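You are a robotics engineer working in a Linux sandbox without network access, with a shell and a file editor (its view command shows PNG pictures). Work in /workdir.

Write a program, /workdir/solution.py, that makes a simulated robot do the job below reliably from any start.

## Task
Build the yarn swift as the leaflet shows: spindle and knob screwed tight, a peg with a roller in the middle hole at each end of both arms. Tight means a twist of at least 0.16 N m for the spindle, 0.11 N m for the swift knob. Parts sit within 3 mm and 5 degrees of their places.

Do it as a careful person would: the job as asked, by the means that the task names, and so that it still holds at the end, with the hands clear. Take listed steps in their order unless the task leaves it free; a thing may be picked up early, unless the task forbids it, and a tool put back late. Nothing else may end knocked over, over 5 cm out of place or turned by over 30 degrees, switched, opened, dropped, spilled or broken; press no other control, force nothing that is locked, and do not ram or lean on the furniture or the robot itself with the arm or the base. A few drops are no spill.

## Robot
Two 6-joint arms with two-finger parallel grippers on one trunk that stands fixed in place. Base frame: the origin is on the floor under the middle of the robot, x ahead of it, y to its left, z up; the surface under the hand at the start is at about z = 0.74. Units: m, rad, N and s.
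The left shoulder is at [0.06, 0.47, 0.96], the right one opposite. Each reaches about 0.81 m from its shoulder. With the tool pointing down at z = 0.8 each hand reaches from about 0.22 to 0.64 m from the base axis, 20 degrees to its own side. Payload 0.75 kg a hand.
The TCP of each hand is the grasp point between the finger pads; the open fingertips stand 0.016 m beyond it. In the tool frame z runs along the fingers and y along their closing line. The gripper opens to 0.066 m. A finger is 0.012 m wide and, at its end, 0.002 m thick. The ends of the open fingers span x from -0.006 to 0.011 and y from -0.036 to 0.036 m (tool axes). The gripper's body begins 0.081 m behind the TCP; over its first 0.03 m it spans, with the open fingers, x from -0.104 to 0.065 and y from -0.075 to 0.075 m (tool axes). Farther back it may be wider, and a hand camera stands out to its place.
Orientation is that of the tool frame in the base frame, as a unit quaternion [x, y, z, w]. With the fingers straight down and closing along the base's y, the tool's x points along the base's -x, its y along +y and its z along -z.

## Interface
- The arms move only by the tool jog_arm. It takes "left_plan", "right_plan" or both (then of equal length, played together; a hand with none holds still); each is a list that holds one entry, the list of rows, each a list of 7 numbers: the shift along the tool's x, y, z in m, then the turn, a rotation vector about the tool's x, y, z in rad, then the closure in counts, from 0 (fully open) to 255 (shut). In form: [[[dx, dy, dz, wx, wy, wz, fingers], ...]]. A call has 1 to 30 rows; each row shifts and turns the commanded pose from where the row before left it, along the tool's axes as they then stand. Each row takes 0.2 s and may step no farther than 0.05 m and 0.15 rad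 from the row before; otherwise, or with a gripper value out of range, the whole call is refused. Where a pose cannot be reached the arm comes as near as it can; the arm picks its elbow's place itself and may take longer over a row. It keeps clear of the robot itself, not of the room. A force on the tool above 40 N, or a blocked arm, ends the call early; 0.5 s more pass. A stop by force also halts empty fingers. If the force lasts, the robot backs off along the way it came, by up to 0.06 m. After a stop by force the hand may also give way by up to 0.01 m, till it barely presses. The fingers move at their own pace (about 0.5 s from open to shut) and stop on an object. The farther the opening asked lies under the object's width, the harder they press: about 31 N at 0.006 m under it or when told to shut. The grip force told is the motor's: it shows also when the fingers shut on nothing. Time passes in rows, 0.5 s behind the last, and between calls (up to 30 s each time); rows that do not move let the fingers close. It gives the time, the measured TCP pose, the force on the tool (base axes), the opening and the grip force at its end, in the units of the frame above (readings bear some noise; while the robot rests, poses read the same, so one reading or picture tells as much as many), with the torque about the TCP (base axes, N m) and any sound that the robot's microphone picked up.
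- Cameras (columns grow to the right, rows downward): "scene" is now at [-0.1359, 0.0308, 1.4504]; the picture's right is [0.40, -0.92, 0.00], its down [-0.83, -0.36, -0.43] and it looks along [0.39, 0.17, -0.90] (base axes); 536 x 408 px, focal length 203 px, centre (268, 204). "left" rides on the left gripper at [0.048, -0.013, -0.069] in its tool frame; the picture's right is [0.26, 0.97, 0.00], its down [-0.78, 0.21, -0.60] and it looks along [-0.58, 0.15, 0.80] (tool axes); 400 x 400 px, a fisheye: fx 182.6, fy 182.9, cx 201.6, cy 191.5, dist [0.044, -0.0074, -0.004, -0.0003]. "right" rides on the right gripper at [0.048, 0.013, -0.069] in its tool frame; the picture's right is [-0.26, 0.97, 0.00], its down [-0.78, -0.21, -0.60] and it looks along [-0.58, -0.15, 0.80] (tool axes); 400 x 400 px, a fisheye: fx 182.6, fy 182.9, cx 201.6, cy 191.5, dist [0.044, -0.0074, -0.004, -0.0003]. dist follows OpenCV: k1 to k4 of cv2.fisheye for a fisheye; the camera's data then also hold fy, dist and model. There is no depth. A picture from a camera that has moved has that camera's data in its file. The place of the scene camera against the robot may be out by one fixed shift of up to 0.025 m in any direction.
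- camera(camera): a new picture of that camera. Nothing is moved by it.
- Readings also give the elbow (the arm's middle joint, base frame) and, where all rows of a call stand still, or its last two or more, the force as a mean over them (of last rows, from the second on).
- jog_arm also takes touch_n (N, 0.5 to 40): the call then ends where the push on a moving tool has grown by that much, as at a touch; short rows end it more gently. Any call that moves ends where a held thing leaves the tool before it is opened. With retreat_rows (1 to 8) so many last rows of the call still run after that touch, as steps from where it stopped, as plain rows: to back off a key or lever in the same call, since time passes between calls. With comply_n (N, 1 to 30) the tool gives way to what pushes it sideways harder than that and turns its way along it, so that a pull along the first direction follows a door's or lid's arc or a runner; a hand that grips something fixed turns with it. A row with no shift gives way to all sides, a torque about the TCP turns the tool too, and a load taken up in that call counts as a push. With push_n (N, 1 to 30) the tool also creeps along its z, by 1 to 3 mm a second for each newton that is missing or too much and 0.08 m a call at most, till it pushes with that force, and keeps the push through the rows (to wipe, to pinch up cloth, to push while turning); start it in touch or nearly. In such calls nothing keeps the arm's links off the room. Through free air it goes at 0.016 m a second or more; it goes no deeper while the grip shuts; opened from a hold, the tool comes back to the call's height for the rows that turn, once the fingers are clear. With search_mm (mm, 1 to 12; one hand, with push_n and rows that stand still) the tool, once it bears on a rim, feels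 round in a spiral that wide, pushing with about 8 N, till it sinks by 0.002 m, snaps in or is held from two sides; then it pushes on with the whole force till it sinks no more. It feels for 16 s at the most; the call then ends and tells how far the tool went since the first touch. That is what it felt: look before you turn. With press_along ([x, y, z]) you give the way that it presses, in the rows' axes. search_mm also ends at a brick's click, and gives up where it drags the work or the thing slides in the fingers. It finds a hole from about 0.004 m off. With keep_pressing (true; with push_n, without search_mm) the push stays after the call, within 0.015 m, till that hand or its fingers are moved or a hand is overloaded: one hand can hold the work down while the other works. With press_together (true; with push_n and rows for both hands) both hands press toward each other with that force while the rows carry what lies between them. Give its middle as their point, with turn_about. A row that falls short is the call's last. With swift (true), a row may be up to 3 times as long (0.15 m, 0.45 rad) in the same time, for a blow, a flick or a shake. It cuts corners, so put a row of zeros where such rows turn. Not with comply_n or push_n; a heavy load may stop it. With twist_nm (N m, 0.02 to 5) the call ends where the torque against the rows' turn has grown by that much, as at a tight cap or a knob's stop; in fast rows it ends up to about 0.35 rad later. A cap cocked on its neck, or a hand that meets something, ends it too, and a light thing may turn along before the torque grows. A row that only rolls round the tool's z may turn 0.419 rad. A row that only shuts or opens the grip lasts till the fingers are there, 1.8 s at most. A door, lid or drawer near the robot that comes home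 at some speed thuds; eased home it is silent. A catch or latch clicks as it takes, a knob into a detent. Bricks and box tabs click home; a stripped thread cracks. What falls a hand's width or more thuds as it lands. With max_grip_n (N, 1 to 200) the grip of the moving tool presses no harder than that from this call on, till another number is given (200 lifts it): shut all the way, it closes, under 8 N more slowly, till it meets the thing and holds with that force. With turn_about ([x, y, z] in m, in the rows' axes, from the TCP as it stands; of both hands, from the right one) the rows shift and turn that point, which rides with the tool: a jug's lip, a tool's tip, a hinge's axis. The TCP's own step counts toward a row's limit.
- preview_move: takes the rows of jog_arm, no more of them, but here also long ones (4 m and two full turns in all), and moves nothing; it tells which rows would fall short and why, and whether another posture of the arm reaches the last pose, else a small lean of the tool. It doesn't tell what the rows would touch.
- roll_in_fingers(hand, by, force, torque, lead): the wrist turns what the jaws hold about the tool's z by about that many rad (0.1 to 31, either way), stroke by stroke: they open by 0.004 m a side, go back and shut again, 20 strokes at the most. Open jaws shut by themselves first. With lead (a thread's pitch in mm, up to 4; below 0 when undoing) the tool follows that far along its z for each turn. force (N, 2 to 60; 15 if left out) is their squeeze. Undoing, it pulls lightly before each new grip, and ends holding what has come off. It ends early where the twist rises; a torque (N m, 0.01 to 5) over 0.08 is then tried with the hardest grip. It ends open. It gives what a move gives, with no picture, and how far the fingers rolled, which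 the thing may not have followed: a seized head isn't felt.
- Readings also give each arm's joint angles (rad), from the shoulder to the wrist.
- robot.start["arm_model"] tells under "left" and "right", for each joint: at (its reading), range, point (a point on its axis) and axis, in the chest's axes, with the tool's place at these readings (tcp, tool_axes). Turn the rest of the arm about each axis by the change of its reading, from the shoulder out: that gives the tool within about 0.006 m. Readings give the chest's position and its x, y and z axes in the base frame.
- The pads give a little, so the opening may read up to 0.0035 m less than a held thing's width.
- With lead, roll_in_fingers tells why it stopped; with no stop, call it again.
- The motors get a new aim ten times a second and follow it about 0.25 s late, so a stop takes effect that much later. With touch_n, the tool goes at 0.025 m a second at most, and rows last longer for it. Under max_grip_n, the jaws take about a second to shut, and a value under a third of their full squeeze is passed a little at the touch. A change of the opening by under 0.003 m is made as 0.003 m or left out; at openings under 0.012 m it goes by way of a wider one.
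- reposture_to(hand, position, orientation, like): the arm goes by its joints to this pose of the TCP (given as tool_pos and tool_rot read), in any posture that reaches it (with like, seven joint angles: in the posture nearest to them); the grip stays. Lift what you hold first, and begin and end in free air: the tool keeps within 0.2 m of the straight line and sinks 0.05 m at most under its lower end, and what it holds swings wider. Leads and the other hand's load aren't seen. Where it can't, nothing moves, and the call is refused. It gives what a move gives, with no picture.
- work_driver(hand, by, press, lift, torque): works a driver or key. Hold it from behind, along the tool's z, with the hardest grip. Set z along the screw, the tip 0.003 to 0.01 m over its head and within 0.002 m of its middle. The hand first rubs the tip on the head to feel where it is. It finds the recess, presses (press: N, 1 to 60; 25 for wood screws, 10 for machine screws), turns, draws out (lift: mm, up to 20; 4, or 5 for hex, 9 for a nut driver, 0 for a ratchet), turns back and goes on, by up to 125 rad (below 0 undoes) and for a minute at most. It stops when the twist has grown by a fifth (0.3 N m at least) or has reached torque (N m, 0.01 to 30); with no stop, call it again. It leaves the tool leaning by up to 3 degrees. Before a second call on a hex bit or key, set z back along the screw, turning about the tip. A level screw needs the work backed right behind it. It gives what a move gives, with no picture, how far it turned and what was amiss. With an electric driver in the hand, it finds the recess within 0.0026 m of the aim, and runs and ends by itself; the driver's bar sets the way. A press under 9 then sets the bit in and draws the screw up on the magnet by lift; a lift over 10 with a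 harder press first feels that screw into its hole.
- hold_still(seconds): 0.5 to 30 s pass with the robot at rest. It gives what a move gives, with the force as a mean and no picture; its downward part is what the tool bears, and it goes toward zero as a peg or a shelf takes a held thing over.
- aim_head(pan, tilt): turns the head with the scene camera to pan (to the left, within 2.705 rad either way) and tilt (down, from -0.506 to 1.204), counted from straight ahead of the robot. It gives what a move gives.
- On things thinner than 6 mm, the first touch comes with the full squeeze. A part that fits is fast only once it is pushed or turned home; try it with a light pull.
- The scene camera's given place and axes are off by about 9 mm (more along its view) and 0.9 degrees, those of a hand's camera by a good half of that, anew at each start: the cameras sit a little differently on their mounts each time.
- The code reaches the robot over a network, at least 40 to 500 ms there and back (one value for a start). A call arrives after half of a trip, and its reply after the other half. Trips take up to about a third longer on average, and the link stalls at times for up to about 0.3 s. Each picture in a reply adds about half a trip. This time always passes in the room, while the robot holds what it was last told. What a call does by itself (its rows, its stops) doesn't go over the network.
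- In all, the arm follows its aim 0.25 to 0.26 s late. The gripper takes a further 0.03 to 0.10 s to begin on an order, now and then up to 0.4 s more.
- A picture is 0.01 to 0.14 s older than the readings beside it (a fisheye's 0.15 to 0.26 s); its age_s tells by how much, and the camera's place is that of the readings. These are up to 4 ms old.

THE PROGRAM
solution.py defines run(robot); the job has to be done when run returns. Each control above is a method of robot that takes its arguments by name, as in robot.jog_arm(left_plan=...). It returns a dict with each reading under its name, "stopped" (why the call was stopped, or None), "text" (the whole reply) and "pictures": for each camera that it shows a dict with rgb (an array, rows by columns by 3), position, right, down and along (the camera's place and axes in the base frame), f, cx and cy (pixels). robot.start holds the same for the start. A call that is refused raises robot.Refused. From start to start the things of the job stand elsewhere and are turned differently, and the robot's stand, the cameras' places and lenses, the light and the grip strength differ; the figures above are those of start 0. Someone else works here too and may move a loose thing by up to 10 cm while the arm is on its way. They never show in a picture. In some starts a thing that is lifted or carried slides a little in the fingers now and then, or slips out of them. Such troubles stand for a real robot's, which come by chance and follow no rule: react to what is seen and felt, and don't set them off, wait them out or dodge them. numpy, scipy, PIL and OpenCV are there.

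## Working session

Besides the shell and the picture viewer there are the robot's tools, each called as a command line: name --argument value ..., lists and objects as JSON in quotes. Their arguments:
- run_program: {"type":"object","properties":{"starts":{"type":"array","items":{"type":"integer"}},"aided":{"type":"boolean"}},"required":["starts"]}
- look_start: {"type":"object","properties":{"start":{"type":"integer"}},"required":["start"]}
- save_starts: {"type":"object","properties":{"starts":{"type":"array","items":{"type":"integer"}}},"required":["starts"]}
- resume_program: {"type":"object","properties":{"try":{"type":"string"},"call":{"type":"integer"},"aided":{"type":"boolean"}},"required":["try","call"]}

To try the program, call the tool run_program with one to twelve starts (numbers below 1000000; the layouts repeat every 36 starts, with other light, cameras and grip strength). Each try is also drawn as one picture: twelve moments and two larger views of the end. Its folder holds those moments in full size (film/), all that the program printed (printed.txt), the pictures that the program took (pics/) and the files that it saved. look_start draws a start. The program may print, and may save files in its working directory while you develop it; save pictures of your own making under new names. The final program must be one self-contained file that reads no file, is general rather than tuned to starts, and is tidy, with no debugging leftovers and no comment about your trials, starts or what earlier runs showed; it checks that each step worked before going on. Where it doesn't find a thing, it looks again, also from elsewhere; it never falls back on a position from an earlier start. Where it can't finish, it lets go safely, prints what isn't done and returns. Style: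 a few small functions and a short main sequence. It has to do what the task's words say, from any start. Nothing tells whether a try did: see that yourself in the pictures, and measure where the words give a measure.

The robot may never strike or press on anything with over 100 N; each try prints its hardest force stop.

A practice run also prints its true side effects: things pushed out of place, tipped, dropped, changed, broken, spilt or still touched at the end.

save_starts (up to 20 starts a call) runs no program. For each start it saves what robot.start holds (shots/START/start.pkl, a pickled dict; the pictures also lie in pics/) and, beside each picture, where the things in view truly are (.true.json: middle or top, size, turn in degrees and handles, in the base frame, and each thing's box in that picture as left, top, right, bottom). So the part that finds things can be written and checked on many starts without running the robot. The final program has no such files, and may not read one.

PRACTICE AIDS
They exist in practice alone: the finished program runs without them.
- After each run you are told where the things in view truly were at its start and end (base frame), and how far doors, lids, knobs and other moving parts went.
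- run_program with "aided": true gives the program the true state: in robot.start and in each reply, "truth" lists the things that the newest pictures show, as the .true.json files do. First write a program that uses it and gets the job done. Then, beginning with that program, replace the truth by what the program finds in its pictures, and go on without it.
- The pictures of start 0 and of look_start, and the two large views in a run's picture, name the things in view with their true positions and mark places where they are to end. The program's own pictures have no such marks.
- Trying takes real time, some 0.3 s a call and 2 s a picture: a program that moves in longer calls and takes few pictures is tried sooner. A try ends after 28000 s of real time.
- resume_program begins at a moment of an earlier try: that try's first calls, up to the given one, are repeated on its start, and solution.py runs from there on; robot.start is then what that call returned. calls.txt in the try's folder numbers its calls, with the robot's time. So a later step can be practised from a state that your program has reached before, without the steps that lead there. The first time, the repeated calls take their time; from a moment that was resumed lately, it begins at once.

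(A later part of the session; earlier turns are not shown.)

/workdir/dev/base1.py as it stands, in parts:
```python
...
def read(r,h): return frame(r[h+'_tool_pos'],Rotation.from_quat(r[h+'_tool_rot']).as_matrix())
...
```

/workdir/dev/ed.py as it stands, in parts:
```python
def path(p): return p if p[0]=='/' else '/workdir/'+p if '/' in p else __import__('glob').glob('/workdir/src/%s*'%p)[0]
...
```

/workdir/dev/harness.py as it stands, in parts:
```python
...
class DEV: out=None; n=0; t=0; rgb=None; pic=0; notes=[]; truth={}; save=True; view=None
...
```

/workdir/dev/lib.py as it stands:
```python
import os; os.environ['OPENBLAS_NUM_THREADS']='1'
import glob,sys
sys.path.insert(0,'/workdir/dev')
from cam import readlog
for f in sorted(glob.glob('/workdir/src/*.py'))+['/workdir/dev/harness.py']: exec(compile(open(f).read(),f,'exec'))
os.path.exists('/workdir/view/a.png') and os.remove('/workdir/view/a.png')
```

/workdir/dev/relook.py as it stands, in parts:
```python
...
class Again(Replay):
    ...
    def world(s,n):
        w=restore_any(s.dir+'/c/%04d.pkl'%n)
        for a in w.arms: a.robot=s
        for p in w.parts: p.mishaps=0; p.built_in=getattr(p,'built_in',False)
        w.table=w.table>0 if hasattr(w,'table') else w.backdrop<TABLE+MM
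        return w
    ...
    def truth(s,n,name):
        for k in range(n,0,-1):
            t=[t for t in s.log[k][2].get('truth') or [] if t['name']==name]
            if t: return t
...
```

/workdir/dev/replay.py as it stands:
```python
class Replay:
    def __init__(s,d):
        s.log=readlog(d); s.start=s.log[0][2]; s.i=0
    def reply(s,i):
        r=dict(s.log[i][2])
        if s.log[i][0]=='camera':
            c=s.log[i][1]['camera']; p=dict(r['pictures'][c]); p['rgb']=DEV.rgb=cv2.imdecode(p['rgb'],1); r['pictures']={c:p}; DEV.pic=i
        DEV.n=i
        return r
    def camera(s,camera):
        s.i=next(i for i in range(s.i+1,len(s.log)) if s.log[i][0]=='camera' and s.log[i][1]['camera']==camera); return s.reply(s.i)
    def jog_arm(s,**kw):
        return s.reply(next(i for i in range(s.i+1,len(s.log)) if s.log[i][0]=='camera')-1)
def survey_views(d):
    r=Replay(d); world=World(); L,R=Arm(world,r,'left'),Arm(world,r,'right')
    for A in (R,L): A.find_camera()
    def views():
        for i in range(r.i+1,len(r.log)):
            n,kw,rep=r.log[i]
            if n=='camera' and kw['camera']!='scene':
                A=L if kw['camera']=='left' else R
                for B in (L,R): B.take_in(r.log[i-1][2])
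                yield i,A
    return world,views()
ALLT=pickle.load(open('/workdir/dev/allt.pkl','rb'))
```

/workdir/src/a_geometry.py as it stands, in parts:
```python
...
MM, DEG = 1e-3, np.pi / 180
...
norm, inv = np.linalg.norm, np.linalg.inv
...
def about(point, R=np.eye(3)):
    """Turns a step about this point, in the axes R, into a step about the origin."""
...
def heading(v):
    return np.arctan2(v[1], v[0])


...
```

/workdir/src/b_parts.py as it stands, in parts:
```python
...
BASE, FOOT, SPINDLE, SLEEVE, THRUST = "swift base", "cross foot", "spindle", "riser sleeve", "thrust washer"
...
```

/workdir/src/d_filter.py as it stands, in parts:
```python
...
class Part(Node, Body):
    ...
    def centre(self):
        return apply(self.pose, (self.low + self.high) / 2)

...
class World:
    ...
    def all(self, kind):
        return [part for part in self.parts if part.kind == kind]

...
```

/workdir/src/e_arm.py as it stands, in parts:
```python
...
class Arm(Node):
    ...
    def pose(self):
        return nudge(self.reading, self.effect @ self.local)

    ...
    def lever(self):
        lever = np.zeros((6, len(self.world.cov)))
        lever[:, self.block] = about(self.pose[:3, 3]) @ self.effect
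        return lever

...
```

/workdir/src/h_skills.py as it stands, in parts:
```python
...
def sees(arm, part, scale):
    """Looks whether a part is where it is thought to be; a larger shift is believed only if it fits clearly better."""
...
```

```bash
cd /workdir && cat src/g_find.py; cat dev/harness.py dev/mk.sh dev/final.sh dev/why.py dev/foot.py
```

```text
# ---------------------------------------------------------------- finding parts

STRIDE = 3 * MM  # of the maps in which parts are sought


def unexplained(view, bodies):
    """A mask of the pixels that show neither the robot nor one of these bodies."""
    pixels = np.mgrid[:400:2, :400:2].T.reshape(-1, 2) + .5
    clear = view.inside(pixels) & (cast(view, pixels, [PLATE, *view.hands, *bodies])[1] < 0)
    return cv2.resize(clear.reshape(200, 200).astype(np.float32), (400, 400))


def footprints(part, pose):
    """Masks, seen from above, of a part's first solid, of all of it and of a band around it."""
    half = int(norm(part.high - part.low) / 2 / STRIDE) + 6
    masks = np.zeros((len(part.solids), 2 * half + 1, 2 * half + 1), np.float32)
    for mask, solid in zip(masks, part.solids):
        corners = (apply(pose, solid.corners)[:, :2] * .95 / STRIDE + half).round().astype(np.int32)
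        cv2.fillConvexPoly(mask, cv2.convexHull(corners), 1)
    whole = masks.max(0)
    return masks[0], whole, cv2.dilate(whole, disc(5 * CELL)) - cv2.dilate(whole, disc(2 * CELL))


def sightings(view, part, clear, needed):
    """Poses on the table, the likeliest first, where a patch of the part's colour has its size."""
    colour, bare = part.solids[0].colour[:3], bareness(view.image)
    hue_leeway = .07 + .25 * norm(unit(colour) - unit(np.ones(3)))
    coloured = np.max([resemblance(view.image, look, hue_leeway, .48) for look in view.looks(colour)], 0)
    uneven = cv2.morphologyEx(np.log(view.image.mean(2) + .05), cv2.MORPH_GRADIENT, np.ones((3, 3)))
    layers = np.dstack([coloured, 1 - bare * np.interp(uneven, (.08, .2), (1, 0)), bare]) * clear[..., None]
    layers[..., 1:] += .5 - .5 * clear[..., None]
    ground = view.camera.pose[:2, 3] + STRIDE * np.mgrid[-150:151, -150:151].T
    near = norm(ground - view.camera.pose[:2, 3], axis=2) < .3
    found = []
    for lying, yaws in postures(part):
        top = apply(resting(part, np.zeros(2), 0., lying), part.solids[0].corners)[:, 2].max() - lying * part.high[0]
        maps = view.sample(view.project(np.dstack([ground, np.full(near.shape, top)])), layers)
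        for yaw in yaws:
            masks = footprints(part, resting(part, np.zeros(2), yaw, lying))
            if maps[..., 0].sum() < .5 * masks[0].sum():
                break
            score = near * np.prod([cv2.filter2D(maps[..., k], -1, mask / mask.sum()) for k, mask in enumerate(masks)], 0)
            for _ in range(2):
                spot = ground.reshape(-1, 2)[score.argmax()]
                found.append((score.max(), resting(part, spot, yaw, lying)))
                score[norm(ground - spot, axis=2) < .03] = 0
    found.sort(key=lambda sighting: -sighting[0])
    DEV.scores = [round(float(s), 2) for s, _ in found[:3]]  #dev
    return [pose for score, pose in found[:3] if score > needed]


def postures(part):
    """The ways in which a part can rest: whether it lies on its side, and the headings that look different."""
    if part.kind in OBLONG:
        return [(False, np.arange(0, 180, 4) * DEG)]
    return [(False, [0.])] * (part.kind not in (SPINDLE, PEG)) + [(True, np.arange(0, 360, 15) * DEG)] * (part.kind == SPINDLE or part.handled)


def distinctness(view, part, others):
    """How far (0 to 1) the picture has the part's colours within its outline and bare table around it."""
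    corners = view.project(apply(part.pose, lattice(part.low, part.high, .05))).round().astype(int)
    (left, top), (right, bottom) = (corners.min(0) - 8).clip(0, 390), (corners.max(0) + 8).clip(10, 400)
    pixels = np.mgrid[left:right, top:bottom].T
    _, owner, colour = cast(view, np.vstack(pixels), [part, *others, PLATE, *view.hands])
    owner = np.where(view.inside(pixels), owner.reshape(pixels.shape[:2]), 99)
    seen, own = view.sample(pixels), (owner == 0).astype(np.uint8)
    core = cv2.distanceTransform(own, cv2.DIST_L2, 3).clip(1, 2) - 1
    band = (cv2.distanceTransform(1 - own, cv2.DIST_L2, 3) < 6) & (owner != 0)
    open_ = band & (cv2.distanceTransform((owner < 0).astype(np.uint8), cv2.DIST_L2, 3) > 2)
    hidden = band & (owner > len(others)) & (part.kind not in OBLONG)
    alike = norm(unit(seen) - unit(view.looks(colour.reshape(seen.shape))), axis=3).min(0) < .14
    within = (core * alike * (1 - resemblance(seen, np.full(3, .9), .04, .3))).sum() / (core.sum() + 1)
    around = ((bareness(seen) * open_).sum() + 20) / (open_.sum() + .5 * hidden.sum() + 20)
    DEV.shares = np.round([within, around], 2).tolist()  #dev
    return min(within, around)


def spot(view, part, needed):
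    """Seeks a part in the picture, and takes its place from there if outline and colours fit."""
    world, rack = part.world, part.world.all(RACK)[0]
    others = [other for other in world.known(but=part.family()) if not other.missing]
    places = [(None, pose, ON_TABLE * 4 if pose[2, 2] > .7 else spread(4, 4, 4, 4, 4, 8))
              for pose in sightings(view, part, unexplained(view, others), needed - (.3 if part.kind in (*OBLONG, SPINDLE) else .4))]
    if part.kind in (PEG, SPINDLE) and rack.shown and not rack.missing:
        holes = [rack.pose @ frame((x * MM, 0, 4 * MM)) for x in RACK_HOLES]
        places[:0] = [(rack, hole, spread(.2, .2, .2, .7, .7, 0)) for hole in holes
                      if all(norm(gap(hole, other.pose)[:3]) > .01 for other in others if other is not rack)]
    if part.handled and part.seat.parent and not part.built_in:
        places += [(part.seat.parent, part.seat.over(part.seat.pose, share * part.seat.entry), spread(1, 1, 6, lean, lean, 3))
                   for share, lean in ((0, 3), (.45, 3), (.9, 14))]
    for parent, pose, doubt in places:
        memory = world.memory()
        part.put(parent, pose, doubt)
        if parent is None:
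            part.tie_to(view.camera)
        DEV.shares = None  #dev
        fits = part in world.fit(view, [part], needed - .15 * (part.kind in OBLONG))
        confirmed = fits and (parent or part.shown > 15 and distinctness(view, part, others) > needed)
        if fits: say('SPOT', part.kind, DEV.scores, part.shown, part.found, (part.centre / MM).round(), DEV.shares, confirmed)  #dev
        if confirmed:
            for member in part.family():
                member.missing = part is rack and member is not rack
            return
        world.recall(memory)


LOOKALIKES = {KNOB: OBLONG, SPINDLE: (ROLLER, RACK), PEG: (RACK, PALE)}


def spot_missing(view, world, needed):
    """Seeks the parts that are missing or fit badly, the large ones first, but none while one that looks like it is missing."""
    for part in sorted(world.parts, key=lambda part: -np.prod(part.high - part.low) * (part.kind not in LOOKALIKES)):
        doubtful = part.missing or part.shown > 25 and part.found < .6 and not part.handled
        if doubtful and not any(other.missing and other.kind in LOOKALIKES.get(part.kind, ()) for other in world.parts):
            spot(view, part, needed)


def tell_feet_apart(view, world):
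    """Weighs which of the two dark bars has its notch up, and swaps their names if need be."""
    pair = world.all(BASE) + world.all(FOOT)
    for part, other in (pair, pair[::-1]):
        for sign, solids in ((1, part.solids), (-1, other.solids)):
            edges = outline(view, [Body(solids, part.pose)], world.known(but=[part]))
            edges = edges[abs(edges["local"][:, 0]) < .02]
            if len(edges) and part.found > .5 and not part.missing:
                part.votes += sign * edges["weight"] @ (match(view, edges, edges["pixel"], 1)[1] - .5)
    say('VOTES', [round(float(part.votes)) for part in pair])  #dev
    if pair[0].votes + pair[1].votes < 0 and not any(part.parent for part in pair):
        for part, kind in zip(pair, (FOOT, BASE)):
            part.kind, part.solids, part.votes = kind, SHAPES[kind], -part.votes


def map_table(view, world):
    """Notes where the table is bare; what else stands on it counts as high, and the wide leaflet as leaning back."""
    ground = np.dstack([CORNER + CELL * np.mgrid[:GRID[1], :GRID[0]].T, np.full(GRID, TABLE)])
    near = norm(ground - view.camera.pose[:3, 3], axis=2) < .6
    world.bare += near * view.sample(view.project(ground), bareness(view.image) * unexplained(view, []))
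    bare = cv2.morphologyEx((world.bare > .9).astype(np.uint8), cv2.MORPH_OPEN, disc(8 * MM))
    bare |= cv2.dilate((heights_of(world.known()) > TABLE + MM).astype(np.uint8), disc(8 * MM))
    bare = cv2.morphologyEx(bare, cv2.MORPH_CLOSE, disc(.02))
    rim = max(cv2.findContours(bare, cv2.RETR_EXTERNAL, cv2.CHAIN_APPROX_SIMPLE)[0], key=cv2.contourArea)
    table = cv2.fillConvexPoly(np.zeros_like(bare), cv2.convexHull(rim), 1)
    standing = cv2.morphologyEx(table & ~bare, cv2.MORPH_OPEN, disc(.02)) * (ground[..., 0] > .4)
    inward = cv2.distanceTransform(standing, cv2.DIST_L2, 5) * CELL
    leaflet = cv2.distanceTransform((inward < .07).astype(np.uint8), cv2.DIST_L2, 5) * CELL < .11
    heights = np.where(leaflet, (.02 + 2 * inward).clip(0, .3), .2) * standing
    world.backdrop = (TABLE + heights + 2 * MM * (1 - (table & bare))).astype(np.float32)



# ================================================================ development harness
import pickle, os, time, sys, traceback
np.set_printoptions(precision=1, suppress=True, linewidth=200)
class DEV: out=None; n=0; t=0; rgb=None; pic=0; notes=[]; truth={}; save=True; view=None
def say(*a):
    if DEV.out is None: DEV.out=open('log.txt','w')
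    print('[%d %.0f]'%(DEV.n,DEV.t),*[round(float(x),3) if isinstance(x,(float,np.floating)) else x for x in a],file=DEV.out,flush=True)
def note(view,edges,found):
    if not DEV.save: return
    if DEV.view is not view: DEV.view=view; DEV.notes=[]
    DEV.notes.append((view.project(edges['point']),found)); k=3
    im=cv2.resize(((DEV.rgb/255.)**.8*255).astype(np.uint8)[:330,:,::-1],None,fx=k,fy=k,interpolation=cv2.INTER_CUBIC)
    for P,F in DEV.notes:
        for p,f in zip(np.round((P+.5)*k-.5).astype(int).tolist(),F): cv2.circle(im,p,1,(0,255,0) if f>.4 else (0,0,255),-1)
    os.makedirs('o',exist_ok=True); cv2.imwrite('o/%04d.jpg'%DEV.pic,im,[cv2.IMWRITE_JPEG_QUALITY,85])
class Logged:
    def __init__(s,robot):
        s._r=robot; s.start=robot.start; s.Refused=robot.Refused; s._f=open('log.pkl','wb'); s._keep('start',{},robot.start)
    def _keep(s,name,kw,r):
        DEV.t=r.get('t',DEV.t); r=dict(r)
        if name=='camera':
            c=kw['camera']; DEV.rgb=r['pictures'][c]['rgb']; DEV.pic=DEV.n
            r['pictures']={c:{**r['pictures'][c],'rgb':cv2.imencode('.png',DEV.rgb)[1]}}
        if r.get('truth'): DEV.truth=r['truth']
        pickle.dump((name,kw,r),s._f); s._f.flush()
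    def __getattr__(s,name):
        if name.startswith('_'): raise AttributeError(name)
        def call(**kw):
            r=getattr(s._r,name)(**kw); DEV.n+=1; s._keep(name,kw,r)
            more={k:v for k,v in kw.items() if not k.endswith('_plan')}
            extra=[l for l in r['text'].split('\n') if l and not l.startswith(('left_','right_','chest','head','t:','left joints','right joints','stopped'))]
            if name!='camera' and (more or extra or r['stopped']): say('CALL',name,more,r['stopped'],' | '.join(extra)[:500])
            return r
        return call
    def __reduce__(s): return (str,('robot',))
def mm(step): return np.r_[step[:3]/MM,step[3:]/DEG]
class Pick(pickle.Pickler):
    def persistent_id(s,o):
        if isinstance(o,Logged): return 'robot'
        if isinstance(o,type) and globals().get(o.__name__) is o and o.__module__==__name__: return 'class:'+o.__name__
        if isinstance(o,View): return 'none'
        if isinstance(o,np.ndarray) and o.shape==GRID and getattr(DEV,'share',0):
            f=os.path.abspath('c/map%08x.npy'%__import__('zlib').crc32(o.tobytes()))
            os.path.exists(f) or np.save(f,o if o.dtype==bool else o.astype(np.float32)); return 'map:'+f
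        if isinstance(o,list):
            for k,v in SHAPES.items():
                if v is o: return 'shape:'+k
class Unpick(pickle.Unpickler):
    def persistent_load(s,p):
        return s.robot if p=='robot' else None if p=='none' else np.load(p[4:]) if p[:4]=='map:' else globals()[p[6:]] if p[:5]=='class' else SHAPES[p[6:]]
def checkpoint(state,label=''):
    os.makedirs('c',exist_ok=True); say('CHECKPOINT',label)
    with open('c/%04d.pkl'%DEV.n,'wb') as f: Pick(f,1).dump(state)
def restore(path,robot):
    u=Unpick(open(path,'rb')); u.robot=robot; DEV.n=int(path[-8:-4]); return u.load()
def true_pose(t):
    if t['tilt']>45:
        R=rot(Z*t['yaw']*DEG)@rot(X*t['tilt']*DEG)
    else: R=rot(Z*t['yaw']*DEG)
    return frame(np.array(t['centre'])-R[:,2]*t['size'][2]/2,R)
def start_number(): return int(os.getcwd().split('start')[-1].split('_')[0])
def from_truth(world):
    ts=pickle.load(open('/workdir/dev/allt.pkl','rb'))[start_number()%36]
    for t in ts:
        p=next((p for p in world.all(t['name']) if not p.known),None)
        if p: p.put(None,true_pose(t),spread(2,2,.5,.5,.5,5) if p.kind==SPINDLE else ON_TABLE*.5); p.loose=p.kind==SPINDLE
    t=sorted([t for t in ts if t['name']==PEG],key=lambda t:t['centre'][1])[2]
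    world.all(RACK)[0].put(None,frame([*t['centre'][:2],TABLE],rot(Z*t['yaw']*DEG)),ON_TABLE)
    K={0:(.2,-.085),2:(.238,-.257),3:(.26,-.06),6:(.251,-.217),8:(.214,-.04)}
    if start_number()%36 in K: world.all(KNOB)[0].put(None,frame([*K[start_number()%36],TABLE]),ON_TABLE)
def report(world): say('SEEN',' '.join('%s:%.0f/%.2f'%(p.kind.split()[-1] if p.kind not in(PALE,RED,THRUST) else p.kind.split()[0],p.shown,p.found) for p in world.known() if p.shown>8))
_picture,_follow,_say=Arm.picture,World.follow,say
def _look(arm): arm.view=_picture(arm); return _follow(arm.world,arm.view)
def picture(self):
    os.makedirs('c',exist_ok=True)
    with open('c/%04d.pkl'%DEV.n,'wb') as f: Pick(f,1).dump(self.world)
    return _picture(self)
def follow(self,view):
    DEV.notes=[]; t=time.process_time(); r=_follow(self,view); report(self); say('  wobble',mm(view.camera.parent.local[:6]),'cpu',time.process_time()-t); return r
Arm.picture,World.follow=picture,follow
class Enough(BaseException): pass
DEV.bad=0; DEV.limit=12
def say(*a):
    _say(*a); DEV.bad+={'TROUBLE':1,'MISSING':.15,'RETRY':.4}.get(a[0] if isinstance(a[0],str) else '',0)
    if DEV.bad>DEV.limit: DEV.bad=0; raise Enough('too much trouble')

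def all_truth(): return DEV.truth if isinstance(DEV.truth,list) else sum(DEV.truth.values(),[])
def near_truth(p): return [(t['name'][:3],t['centre'],t['tilt']) if t['name']==PEG else t['tilt'] for t in all_truth() if t['name'] in(BASE,PALE) or t['name']==PEG and norm(t['centre'][:2]-p[:2])<.05]
def resume(robot,path):
    world=restore('/workdir/runs/'+path,robot)
    for A in world.arms: A.take_in(robot.start)
    return world
def run(robot):
    robot=Logged(robot); t0=time.time(); DEV.share=1
    if RESUME: world=resume(robot,RESUME)
    else: world=World(); Arm(world,robot,'left'); Arm(world,robot,'right')
    try:
        for step in STEPS[FIRST:LAST]:
            say('STEP',step.__name__,'real %.0f'%(time.time()-t0)); step(world); robot.camera(camera='scene'); checkpoint(world,'after '+step.__name__)
        stand_clear(world); robot.camera(camera='scene'); say('FINISHED','real %.0f'%(time.time()-t0))
    except (Exception,Enough) as e:
        say('FAILED',traceback.format_exc()[-900:] if not isinstance(e,(Trouble,DeadEnd,Enough)) else e); print('FAILED',e)
RESUME,FIRST,LAST=None,0,None
#!/bin/bash
# dev build: sources + harness + given experiment
cd /workdir; (echo "import os; os.environ['OPENBLAS_NUM_THREADS']='1'"; cat src/*.py dev/harness.py "$@") > solution.py; python3 -c "import ast;ast.parse(open('solution.py').read())"
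#!/bin/bash
# final build: sources without dev lines
cd /workdir; cat src/*.py | grep -v '#dev$' > solution.py; python3 -c "import ast;ast.parse(open('solution.py').read())"; grep -nE '\b(say|DEV|note|checkpoint|mm|near_truth)\(' solution.py; wc solution.py
exec(open('/workdir/dev/relook.py').read())
def show_map(relief,marks=(),name='/workdir/view/a.png'):
    H=relief.widened[0]; im=cv2.applyColorMap((np.sqrt((H-TABLE).clip(0,.3)/.3)*255).astype(np.uint8),cv2.COLORMAP_VIRIDIS)
    for p in marks: cv2.circle(im,tuple(cells(p).tolist()),1,(0,0,255),-1)
    im=np.ascontiguousarray(im[200:950,100:550].transpose(1,0,2)[::-1,::-1]); return im
def table(part,pose,relief,label=''):
    h=holds(part,pose,relief).min(2); o=np.argsort(PITCHES)
    for a in (0,1): print(label,'LR'[a],' '.join('%d:%.1f'%(round(PITCHES[k]/DEG),h[a,k]) for k in o if h[a,k]<NEVER))
def resee(run,n,kind,scale=0,k=0):
    A=Again(run); w=A.world(n-1); arm=w.arms[A.log[n][1]['camera']=='right']; A.i=n-1; part=w.all(kind)[k]
    r=sees(arm,part,scale); print(run,n,r,[(p.kind[:6],round(p.shown),round(float(p.found),2)) for p in w.known() if p.shown>8]); return w,part
import sys,glob,numpy as np
sys.path.insert(0,'/workdir/dev')
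from cam import readlog
for d in sorted(glob.glob('/workdir/runs/'+sys.argv[1])):
    T={}; out=[]; last=None
    for i,(name,kw,r) in enumerate(readlog(d)):
        if i>400: break
        for t in r.get('truth') or []: T[t['name']]=t
        if 'cross foot' in T and 'swift base' in T and name=='jog_arm':
            f,b=T['cross foot'],T['swift base']; v=(np.array(f['centre'])-b['centre'])*1000
            a=np.radians(b['yaw']); loc=(round(v[0]*np.cos(a)+v[1]*np.sin(a),1),round(-v[0]*np.sin(a)+v[1]*np.cos(a),1),round(v[2]))
            s='%d:(%g,%g,%g y%d t%d/%d)'%(i,*loc,(f['yaw']-b['yaw'])%180-90,f['tilt'],b['tilt'])
            if np.hypot(*v[:2])<15 and v[2]<20 and (last is None or s.split(':')[1]!=last.split(':')[1]):
                out.append(s); last=s
                if v[2]<1: break
    print(d[-3:],*out[:int(sys.argv[2])])
```

```bash
cd /workdir && python3 dev/foot.py '038_*' 22; python3 dev/foot.py '037_*' 14
```

```text
121 96:(1.9,0.4,14 y1 t1/0) 97:(1.2,-0.8,9 y-1 t2/2) 98:(2.2,-0.6,10 y-1 t5/5) 99:(1.2,-0.8,11 y0 t5/0) 100:(2.2,-0.6,11 y0 t5/0) 101:(0,0,3 y0 t0/0) 102:(-1,-0.2,1 y0 t0/0) 103:(0,0,0 y0 t0/0)
135 98:(1.4,-0.2,17 y0 t0/0) 99:(1.4,-0.2,10 y0 t1/0) 100:(0,0,9 y0 t2/2) 101:(0,0,1 y1 t0/0) 102:(0,0,0 y0 t0/0)
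136 141:(0.6,1.3,19 y0 t1/0) 142:(0.6,1.3,11 y0 t2/0) 143:(-0,0,2 y0 t1/0) 144:(-0,0,0 y0 t1/0)
137 140:(3.2,0.1,13 y0 t1/0) 141:(2.2,-0.3,11 y0 t2/2) 142:(2.2,-0.3,11 y-1 t4/0) 143:(2.2,-0.3,11 y0 t5/0) 155:(1.5,1.7,19 y0 t1/0) 156:(0.9,0.4,11 y0 t1/0) 157:(0,0,2 y0 t1/0) 158:(0,0,0 y0 t1/0)
138 125:(1.4,-0.2,19 y0 t0/0) 126:(2.2,0.3,10 y0 t0/0) 127:(2.2,0.3,10 y0 t5/5) 128:(2.2,0.3,11 y0 t5/0) 129:(2.2,0.3,11 y-1 t5/0) 130:(1.7,1.1,11 y-2 t5/0) 137:(1.9,-1.1,19 y0 t1/5) 138:(2.2,0.3,15 y1 t0/21) 158:(1.4,-0.3,18 y0 t0/0) 159:(1.4,-0.3,10 y0 t0/0) 160:(0.8,0.5,9 y0 t4/2) 161:(-0.5,0.8,4 y0 t2/0) 163:(-0,0,0 y0 t0/0)
141 154:(0.7,-0.7,19 y0 t1/0) 155:(-0.1,-1.4,10 y1 t1/0) 156:(0.6,-2.2,5 y0 t2/23) 157:(0.7,-0.7,11 y0 t5/0) 158:(-0.1,-1.4,11 y0 t5/0) 159:(-0,0,10 y0 t4/0) 166:(-0.1,-1.4,15 y0 t1/0) 167:(-0.9,-3.5,10 y0 t3/3) 168:(-0.2,-4.2,8 y0 t5/17) 169:(0.6,-2.2,11 y0 t5/0) 170:(-0.1,-2.8,9 y0 t5/11) 171:(-0.1,-1.4,10 y0 t5/4) 178:(-0.6,2.2,19 y0 t3/0) 179:(-0.5,3.6,17 y0 t8/0) 181:(-0,0,8 y0 t3/0) 182:(0.1,1.4,0 y0 t2/0)
142 133:(-4.5,0.4,13 y0 t1/0) 134:(-5.4,0.1,10 y0 t0/0) 135:(-5.7,1,11 y0 t5/1) 136:(-5.7,1.1,11 y0 t5/0) 137:(-5.4,0.2,11 y0 t5/1) 144:(-2.2,0.2,14 y0 t1/0) 145:(-3.2,-0.1,10 y0 t0/0) 146:(-2.6,1.2,10 y0 t2/2) 147:(-3.5,0.9,11 y-1 t5/1) 148:(-3.2,-0.1,11 y-1 t5/1) 156:(-1.9,-0.7,15 y0 t1/0) 157:(-1.3,0.6,10 y1 t1/1) 158:(-1.7,1.5,10 y0 t5/5) 159:(-1.3,0.6,11 y0 t5/0) 160:(-2.2,0.3,11 y0 t5/1) 161:(-1.3,0.6,11 y-2 t5/1) 168:(-3.2,-0.1,14 y1 t1/0) 169:(-2.2,0.2,10 y1 t2/2) 170:(-2.6,1.2,10 y0 t5/5) 171:(-2.2,0.2,11 y1 t5/0) 172:(-2.6,1.2,11 y0 t5/0) 173:(-2.2,0.3,11 y0 t5/0)
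143 159:(1.3,-0.5,16 y0 t0/0) 160:(2.2,-0,10 y0 t0/0) 161:(1.3,-0.5,10 y0 t5/5) 162:(1.3,-0.4,11 y0 t5/0) 163:(1.3,-0.4,11 y1 t5/0) 164:(0,0,1 y0 t0/0) 165:(0,0,0 y0 t0/0)
132 96:(1,0.1,15 y0 t1/0) 97:(1,0.1,10 y0 t1/0) 98:(2,0.1,10 y-1 t5/3) 99:(1.9,1.1,10 y-1 t5/3) 100:(2,0.1,5 y0 t20/0) 112:(2,0.1,5 y0 t18/0) 127:(1,0.1,5 y0 t18/0) 138:(-5.1,0.6,17 y0 t7/0) 139:(-4,-0.3,11 y0 t7/0) 140:(-5,-0.3,10 y-1 t5/0) 142:(-5,-0.3,5 y0 t23/0) 154:(-5,-0.3,7 y0 t17/0) 169:(2,0.1,17 y0 t0/0) 170:(1,0.1,10 y0 t0/0)
133 115:(-2.1,0.7,18 y0 t0/0) 116:(-1.1,0.9,9 y0 t0/0) 117:(-1,-0.1,1 y0 t0/0) 118:(-1,-0.1,0 y0 t0/0)
134 135:(1.3,-0.4,18 y0 t1/0) 136:(0,0,10 y1 t1/0) 137:(0.5,-0.9,9 y1 t1/0) 138:(-0.4,-1.4,9 y1 t1/0) 139:(0,0,0 y0 t0/0)
135 100:(1.4,-0.2,17 y1 t0/0) 101:(2.2,0.3,10 y0 t1/1) 102:(1.9,-1.1,10 y0 t5/5) 103:(2.8,-0.5,10 y0 t5/2) 104:(2.2,0.3,5 y0 t21/0) 130:(2.2,0.3,5 y0 t20/0) 131:(1.4,-0.2,5 y0 t19/0) 132:(1.4,-0.3,5 y-1 t17/0) 134:(5.8,0.4,6 y1 t24/0) 240:(6.4,-0.4,6 y1 t24/0) 241:(5.6,-1,6 y1 t24/0) 242:(5.6,-1,5 y1 t24/0) 243:(5,-0.2,6 y1 t24/0)
136
137 137:(1.9,0.7,14 y1 t2/0) 138:(2.2,-0.3,11 y1 t2/1) 139:(1.3,-0.6,10 y0 t5/5) 141:(1.9,0.7,5 y0 t21/0) 153:(2.2,-0.3,5 y0 t17/0) 166:(2.2,-0.3,16 y0 t2/13) 167:(2.6,-1.2,14 y-1 t2/23) 169:(4.8,-1.5,16 y-1 t7/0) 170:(4.4,-0.5,14 y-1 t6/0) 172:(4.4,-0.5,13 y-1 t6/0) 173:(4.1,0.4,5 y1 t22/0) 184:(2.2,-0.3,5 y0 t20/1) 191:(2.2,-0.3,19 y0 t12/0) 193:(3.2,0.1,19 y0 t12/0)
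138 149:(-0,0,18 y0 t1/0) 150:(-0.2,-1.4,9 y0 t1/0) 151:(-0,0,1 y0 t1/0) 152:(-0,0,0 y0 t0/0)
139 108:(-1.9,1.1,18 y1 t1/0) 109:(-1,0.1,10 y1 t1/0) 110:(0,0,2 y0 t1/0) 111:(0,0,0 y0 t1/0)
140 112:(1,0.2,18 y0 t0/0) 113:(1,0.2,10 y0 t0/0) 114:(0.7,1.2,0 y0 t0/0)
141 154:(-0,0,18 y0 t2/0) 155:(-0,0,9 y0 t2/0) 156:(0.1,1.4,2 y0 t2/0) 157:(-0.7,0.7,0 y0 t2/0)
142
143 147:(0.4,1.3,16 y0 t1/0) 148:(0.4,3.6,10 y0 t1/1) 149:(0.4,3.6,6 y0 t5/27) 151:(0.4,3.6,9 y0 t4/0) 176:(1.8,-1.3,19 y0 t1/0) 177:(0.9,0.5,11 y0 t2/0) 178:(0,0,10 y0 t4/0) 179:(0,0,3 y0 t1/0) 180:(0,0,0 y0 t0/0)
```

```bash
cd /workdir && cat dev/relook.py dev/cam.py dev/m.py dev/l; dev/l 038 142 120 136 | cut -c1-220
```

```text
exec(open('/workdir/dev/lib.py').read()); exec(open('/workdir/dev/replay.py').read()); exec(open('/workdir/dev/worlds.py').read())
os.makedirs('/tmp/re',exist_ok=True); os.chdir('/tmp/re')
def say(*a): pass
class Again(Replay):
    def __init__(s,name,first=0):
        s.dir=glob.glob('/workdir/runs/'+name)[0]; Replay.__init__(s,s.dir); s.log=[None]*first+s.log
    def world(s,n):
        w=restore_any(s.dir+'/c/%04d.pkl'%n)
        for a in w.arms: a.robot=s
        for p in w.parts: p.mishaps=0; p.built_in=getattr(p,'built_in',False)
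        w.table=w.table>0 if hasattr(w,'table') else w.backdrop<TABLE+MM
        return w
    def look(s,w,n):
        arm=w.arms[s.log[n][1]['camera']=='right']; k=n-1
        while s.log[k][0]=='camera': k-=1
        for a in w.arms: a.take_in(s.log[k][2])
        s.i=n-1; return arm,_look(arm)
    def truth(s,n,name):
        for k in range(n,0,-1):
            t=[t for t in s.log[k][2].get('truth') or [] if t['name']==name]
            if t: return t
def tilt(p): return np.degrees(np.arccos(p.pose[2,2]))
import numpy as np, json, pickle, cv2
from PIL import Image
def load(path):
    d=json.load(open(path.replace('.png','.json')))
    d={k:(np.array(v) if isinstance(v,list) else v) for k,v in d.items()}
    d['rgb']=np.array(Image.open(path).convert('RGB')); return d
def axes(c): return np.array([c['right'],c['down'],c['along']]).T
def proj_cam(c,P):
    P=np.asarray(P,float)
    if 'dist' in c:
        r=np.hypot(P[...,0],P[...,1])+1e-12; t=np.arctan2(r,P[...,2]); k=c['dist']
        td=t*(1+k[0]*t**2+k[1]*t**4+k[2]*t**6+k[3]*t**8)
        return np.stack([c['cx']+c['f']*td*P[...,0]/r,c['cy']+c['fy']*td*P[...,1]/r],-1)
    return np.stack([c['cx']+c['f']*P[...,0]/P[...,2],c['cy']+c['f']*P[...,1]/P[...,2]],-1)
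def proj(c,P): return proj_cam(c,(np.asarray(P,float)-c['position'])@axes(c))
def ray_cam(c,uv):
    uv=np.asarray(uv,float)
    x=(uv[...,0]-c['cx'])/c['f']; y=(uv[...,1]-c['cy'])/c.get('fy',c['f'])
    if 'dist' in c:
        td=np.hypot(x,y)+1e-12; t=td.copy(); k=c['dist']
        for _ in range(8): t=td/(1+k[0]*t**2+k[1]*t**4+k[2]*t**6+k[3]*t**8)
        return np.stack([np.sin(t)*x/td,np.sin(t)*y/td,np.cos(t)],-1)
    d=np.stack([x,y,np.ones_like(x)],-1); return d/np.linalg.norm(d,axis=-1,keepdims=True)
def ray(c,uv): return ray_cam(c,uv)@axes(c).T
def onz(c,uv,z):
    d=ray(c,uv); return c['position']+d*((z-c['position'][2])/d[...,2])[...,None]
def readlog(d):
    out=[]
    with open(d+'/log.pkl','rb') as f:
        while True:
            try: out.append(pickle.load(f))
            except EOFError: break
    return out
import cv2,numpy as np,sys
ims=[]
w=int(sys.argv[2])
for a in sys.argv[3:]:
    s,n,x,y,h=a.split(':'); x,y,h=int(x),int(y),int(h)
    d='/tmp/re' if s=='re' else 'runs/%03d_start%s'%(int(s.split('_')[0]),s.split('_')[1])
    im=cv2.imread('%s/o/%04d.jpg'%(d,int(n)))[3*(y-h):3*(y+h),3*(x-h):3*(x+h)]
    im=cv2.resize(im,(w,w),interpolation=cv2.INTER_CUBIC); cv2.putText(im,s+' '+n,(4,18),0,.6,(0,255,255),2); ims.append(im)
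c=int(sys.argv[1])
while len(ims)%c: ims.append(ims[0]*0)
cv2.imwrite('view/a.png',np.vstack([np.hstack(ims[i:i+c]) for i in range(0,len(ims),c)]))
#!/bin/bash
# l run start from to [grep -v pattern]
d=/workdir/runs/$(printf %03d $1)_start$2; awk -v a=$3 -v b=$4 '{n=substr($1,2)+0} n>=a&&n<=b' $d/log.txt | grep -v "wobble\|None stops so far\|reposture_to\|hold_still\|${5:-SEEN\|approach\|SPOT\|VOTES}" | sed 's/  */ /g; s/\[ /[/g' | cut -c1-${W:-200}dev/l: line 3: printf: 038: invalid octal number
awk: fatal: cannot open file `/workdir/runs/003_start142/log.txt' for reading: No such file or directory
```

```bash
cd /workdir && dev/l 38 142 120 146 approach | cut -c1-200; cat > dev/footerr.py <<'E'
exec(open('/workdir/dev/why.py').read())
import re
for d in sorted(glob.glob('/workdir/runs/'+sys.argv[1])):
    L=open(d+'/log.txt').read().split('\n'); k=[i for i,l in enumerate(L) if 'GRIP cross foot' in l]
    s=[l for i,l in enumerate(L) if ' sink 0 ' in l and any('done swift base' in x for x in L[:i])]
    if not s: continue
    A=Again(os.path.basename(d)); res=None
    for l in s[:12]:
        n=int(l[1:].split()[0]); c=n
        while A.log[c][0]!='camera': c-=1
        try: w=A.world(c-1)
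        except Exception as e: continue
        foot,base=w.all(FOOT)[0],w.all(BASE)[0]
        if foot.parent in w.arms and norm(foot.centre[:2]-base.centre[:2])<.01: res=c; break
    if not res: continue
    arm=foot.parent; A.i=c-1; DEV.save=False; sees(arm,foot,1)
    tf,tb=A.truth(c,FOOT)[0],A.truth(c,BASE)[0]
    R=arm.pose[:3,:3]; f=lambda v:(np.array(v)@R/MM).round(1)[:2]
    J=(foot.lever()-base.lever()); J=inv(about(base.centre))@J; C=R.T@(J@w.cov@J.T)[:3,:3]@R
    print(d[-12:],c,arm.name[0],'toolyaw %4.0f'%(heading(R[:,0])/DEG),'foot true-est',f(tf['centre']-foot.centre),'base',f(tb['centre']-base.centre),'rel',f(np.subtract(tf['centre'],tb['centre'])-(foot.centre-base.centre)),'sd',(np.sqrt(np.diag(C))/MM).round(2)[:2],'local',(foot.local[:3,3]/MM).round(1))
E
python3 dev/footerr.py '03[78]_*'
```

```text
[120 268] SEEN foot:200/0.59 base:379/0.94 pale:10/1.00 thrust:24/0.81
[120 268] SEEN foot:200/0.60 base:374/0.94 pale:10/1.00 thrust:22/0.75
[120 268] SEEN foot:197/0.62 base:379/0.94 pale:10/1.00 thrust:24/0.74
[120 268] LINE UP [0.2 -2.7 53.3] [-0.1 0.4 -0. ]
[122 271] SEEN foot:196/0.85 base:247/0.84
[122 271] LINE UP [0.5 -1.3 34.2] [0.1 0.1 0.1]
[124 274] SEEN foot:188/0.77 base:308/0.59
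[124 274] LINE UP [-1.7 0.1 22.1] [0.1 0.4 0.4]
[126 277] SEEN foot:188/0.78 base:293/0.59
[126 277] LINE UP [0. -0.9 24.7] [-0.4 -0.3 -0.1]
[128 280] SEEN foot:188/0.79 base:285/0.60
[128 280] LINE UP [0.1 -1.1 25.2] [0.1 -0.3 -0. ]
[130 283] SEEN foot:188/0.70 base:301/0.58
[130 283] LINE UP [-1.1 -0.5 24.2] [0. 0.2 0.2]
[132 286] SEEN foot:188/0.75 base:298/0.57
[132 286] LINE UP [-1.2 0. 22.7] [0.5 0.4 -0. ]
[133 288] sink 0 14.804 [0.9 0.4 0. 0. -0.1 0. ] [-0.8 0.1 0.5]
[134 289] sink 0 11.339 [1. 1. 0. -0.1 -0.4 0.1] [-1.9 2.4 5.7]
[135 294] sink 1 9.068 [0.4 2.2 -0. 0.6 0.4 -0. ] [-0.1 1. 9. ]
[136 300] sink 2 8.668 [0.3 1.7 -0. 0.4 0.2 0.3] [-1.9 1.6 5.1]
[137 306] sink 3 8.123 [-0.3 1.2 -0. 0.3 0.2 0. ] [-1.2 1.1 6.5]
[137 306] RETRY cross foot
[139 308] SEEN foot:187/0.76 base:367/0.94
[139 308] LINE UP [2.8 1.1 46.6] [2.1 4.7 0.6]
[141 310] SEEN foot:182/0.79 base:309/0.65
[141 310] LINE UP [0.4 -0.1 31.8] [-0.2 -0.3 0.1]
[143 313] SEEN foot:177/0.73 base:293/0.66
[143 313] LINE UP [-0.4 0.3 23.7] [0.2 0. 0.2]
[144 315] sink 0 15.22 [0.7 0.5 -0. 0.2 -0.1 0.1] [-0.8 -0.4 0. ]
[145 317] sink 0 10.572 [0.2 0.6 -0. 0. -0.1 0. ] [-2.2 1. 5.5]
[146 318] sink 0 9.502 [2.1 -0.4 -0. -0.4 -0.5 -0.1] [-3.8 3.5 8.9]
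037_start132 95 l toolyaw  175 foot true-est [6.1 4.1] base [6.3 5.9] rel [-0.2 -1.9] sd [0.2 0.3] local [37.   0.2 25.6]
037_start133 114 l toolyaw  175 foot true-est [-7.1 -7.8] base [-6.9 -5.5] rel [-0.2 -2.4] sd [0.2 0.3] local [35.6  0.1 27.2]
037_start134 134 l toolyaw  153 foot true-est [-4.4  4.7] base [-4.1  3.8] rel [-0.3  0.9] sd [0.2 0.4] local [38.9  0.7 22. ]
037_start135 99 l toolyaw  145 foot true-est [-1.2  1.7] base [-0.8  0.3] rel [-0.4  1.4] sd [0.2 0.4] local [37.8 -0.3 21.6]
037_start136 181 l toolyaw  160 foot true-est [-70.  119.7] base [70.8 85.8] rel [-140.8   33.9] sd [0.2 0.4] local [34.3  0.8 28.7]
037_start137 136 l toolyaw  160 foot true-est [6.4 3.1] base [6.4 1.7] rel [-0.1  1.5] sd [0.2 0.2] local [37.5  0.3 22. ]
037_start138 148 l toolyaw  145 foot true-est [-3.5 -2.8] base [-3.4 -2.7] rel [-0.1 -0.1] sd [0.2 0.4] local [33.6  0.1 27. ]
037_start139 107 l toolyaw -177 foot true-est [6. 7.] base [6.1 6.2] rel [-0.1  0.9] sd [0.2 0.2] local [37.9  0.4 23.8]
037_start140 111 l toolyaw  168 foot true-est [ 0.8 -1.4] base [ 0.7 -2.1] rel [0.1 0.7] sd [0.2 0.4] local [32.4  0.1 26.5]
037_start141 153 l toolyaw  138 foot true-est [3.5 1.6] base [3.9 1.6] rel [-0.3  0. ] sd [0.2 0.4] local [35.2  0.9 32.4]
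037_start143 146 l toolyaw  153 foot true-est [3.4 0.2] base [ 3.6 -0.1] rel [-0.2  0.3] sd [0.2 0.3] local [34.3 -0.  21.2]
038_start121 95 l toolyaw  168 foot true-est [1.1 1.5] base [ 1.5 -0.6] rel [-0.4  2. ] sd [0.2 0.3] local [35.8  0.2 21.9]
038_start135 97 l toolyaw  145 foot true-est [-0.4  1.8] base [-0.2  0.9] rel [-0.2  0.9] sd [0.2 0.3] local [34.5  0.1 21.3]
038_start136 140 l toolyaw  159 foot true-est [3.5 3.5] base [3.3 4.2] rel [ 0.2 -0.7] sd [0.2 0.3] local [32.   0.7 31.9]
038_start137 139 l toolyaw  160 foot true-est [4.5 1.1] base [ 4.2 -0.9] rel [0.3 1.9] sd [0.2 0.2] local [33.   0.2 25.7]
038_start138 124 l toolyaw  145 foot true-est [-2.8 -4.2] base [-2.  -2.1] rel [-0.8 -2.1] sd [0.2 0.3] local [34.9  0.  27.5]
038_start141 153 l toolyaw  138 foot true-est [3.7 0.6] base [3.3 1.7] rel [ 0.4 -1.1] sd [0.2 0.4] local [37.7  0.7 23. ]
038_start142 132 l toolyaw  160 foot true-est [-8.3 -4.7] base [-7.6 -7.9] rel [-0.8  3.2] sd [0.2 0.7] local [38.7  0.3 16. ]
038_start143 158 l toolyaw  153 foot true-est [4.6 1.2] base [ 5.1 -0.1] rel [-0.5  1.3] sd [0.2 0.3] local [35.4 -0.1 20.8]
```

```bash
cd /workdir && python3 - <<'E'
import cv2,numpy as np
a=[cv2.resize(cv2.imread(f),None,fx=.66,fy=.66,interpolation=cv2.INTER_AREA) for f in ['runs/038_start142/o/0120.jpg','runs/038_start142/o/0132.jpg','runs/037_start133/o/0114.jpg','runs/038_start121/o/0095.jpg']]
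cv2.imwrite('view/a.png',np.vstack([np.hstack(a[:2]),np.hstack(a[2:])]))
E
```

```text
(no output)
```

View /workdir/view/a.png

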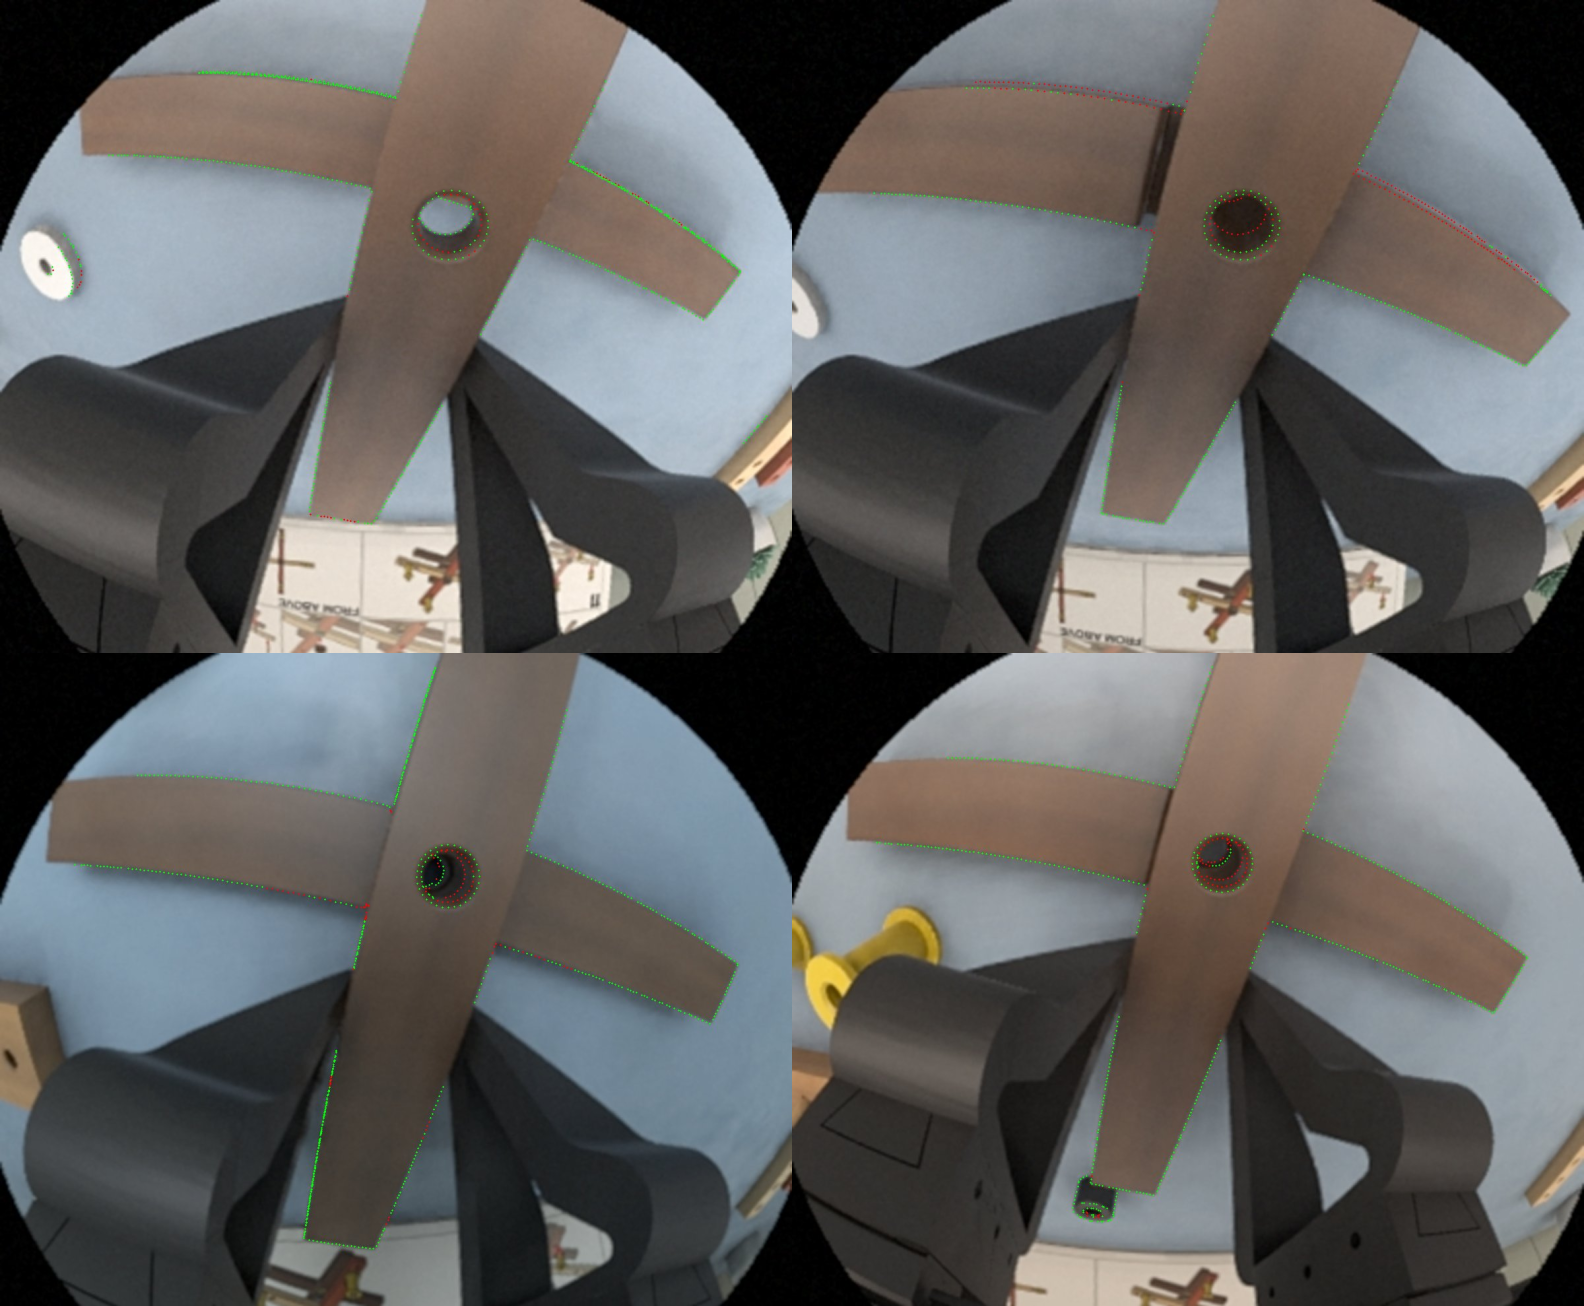

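```bash
cd /workdir && python3 dev/m.py 2 700 38_142:132:175:80:50 38_142:122:175:80:50
```

```text
(no output)
```

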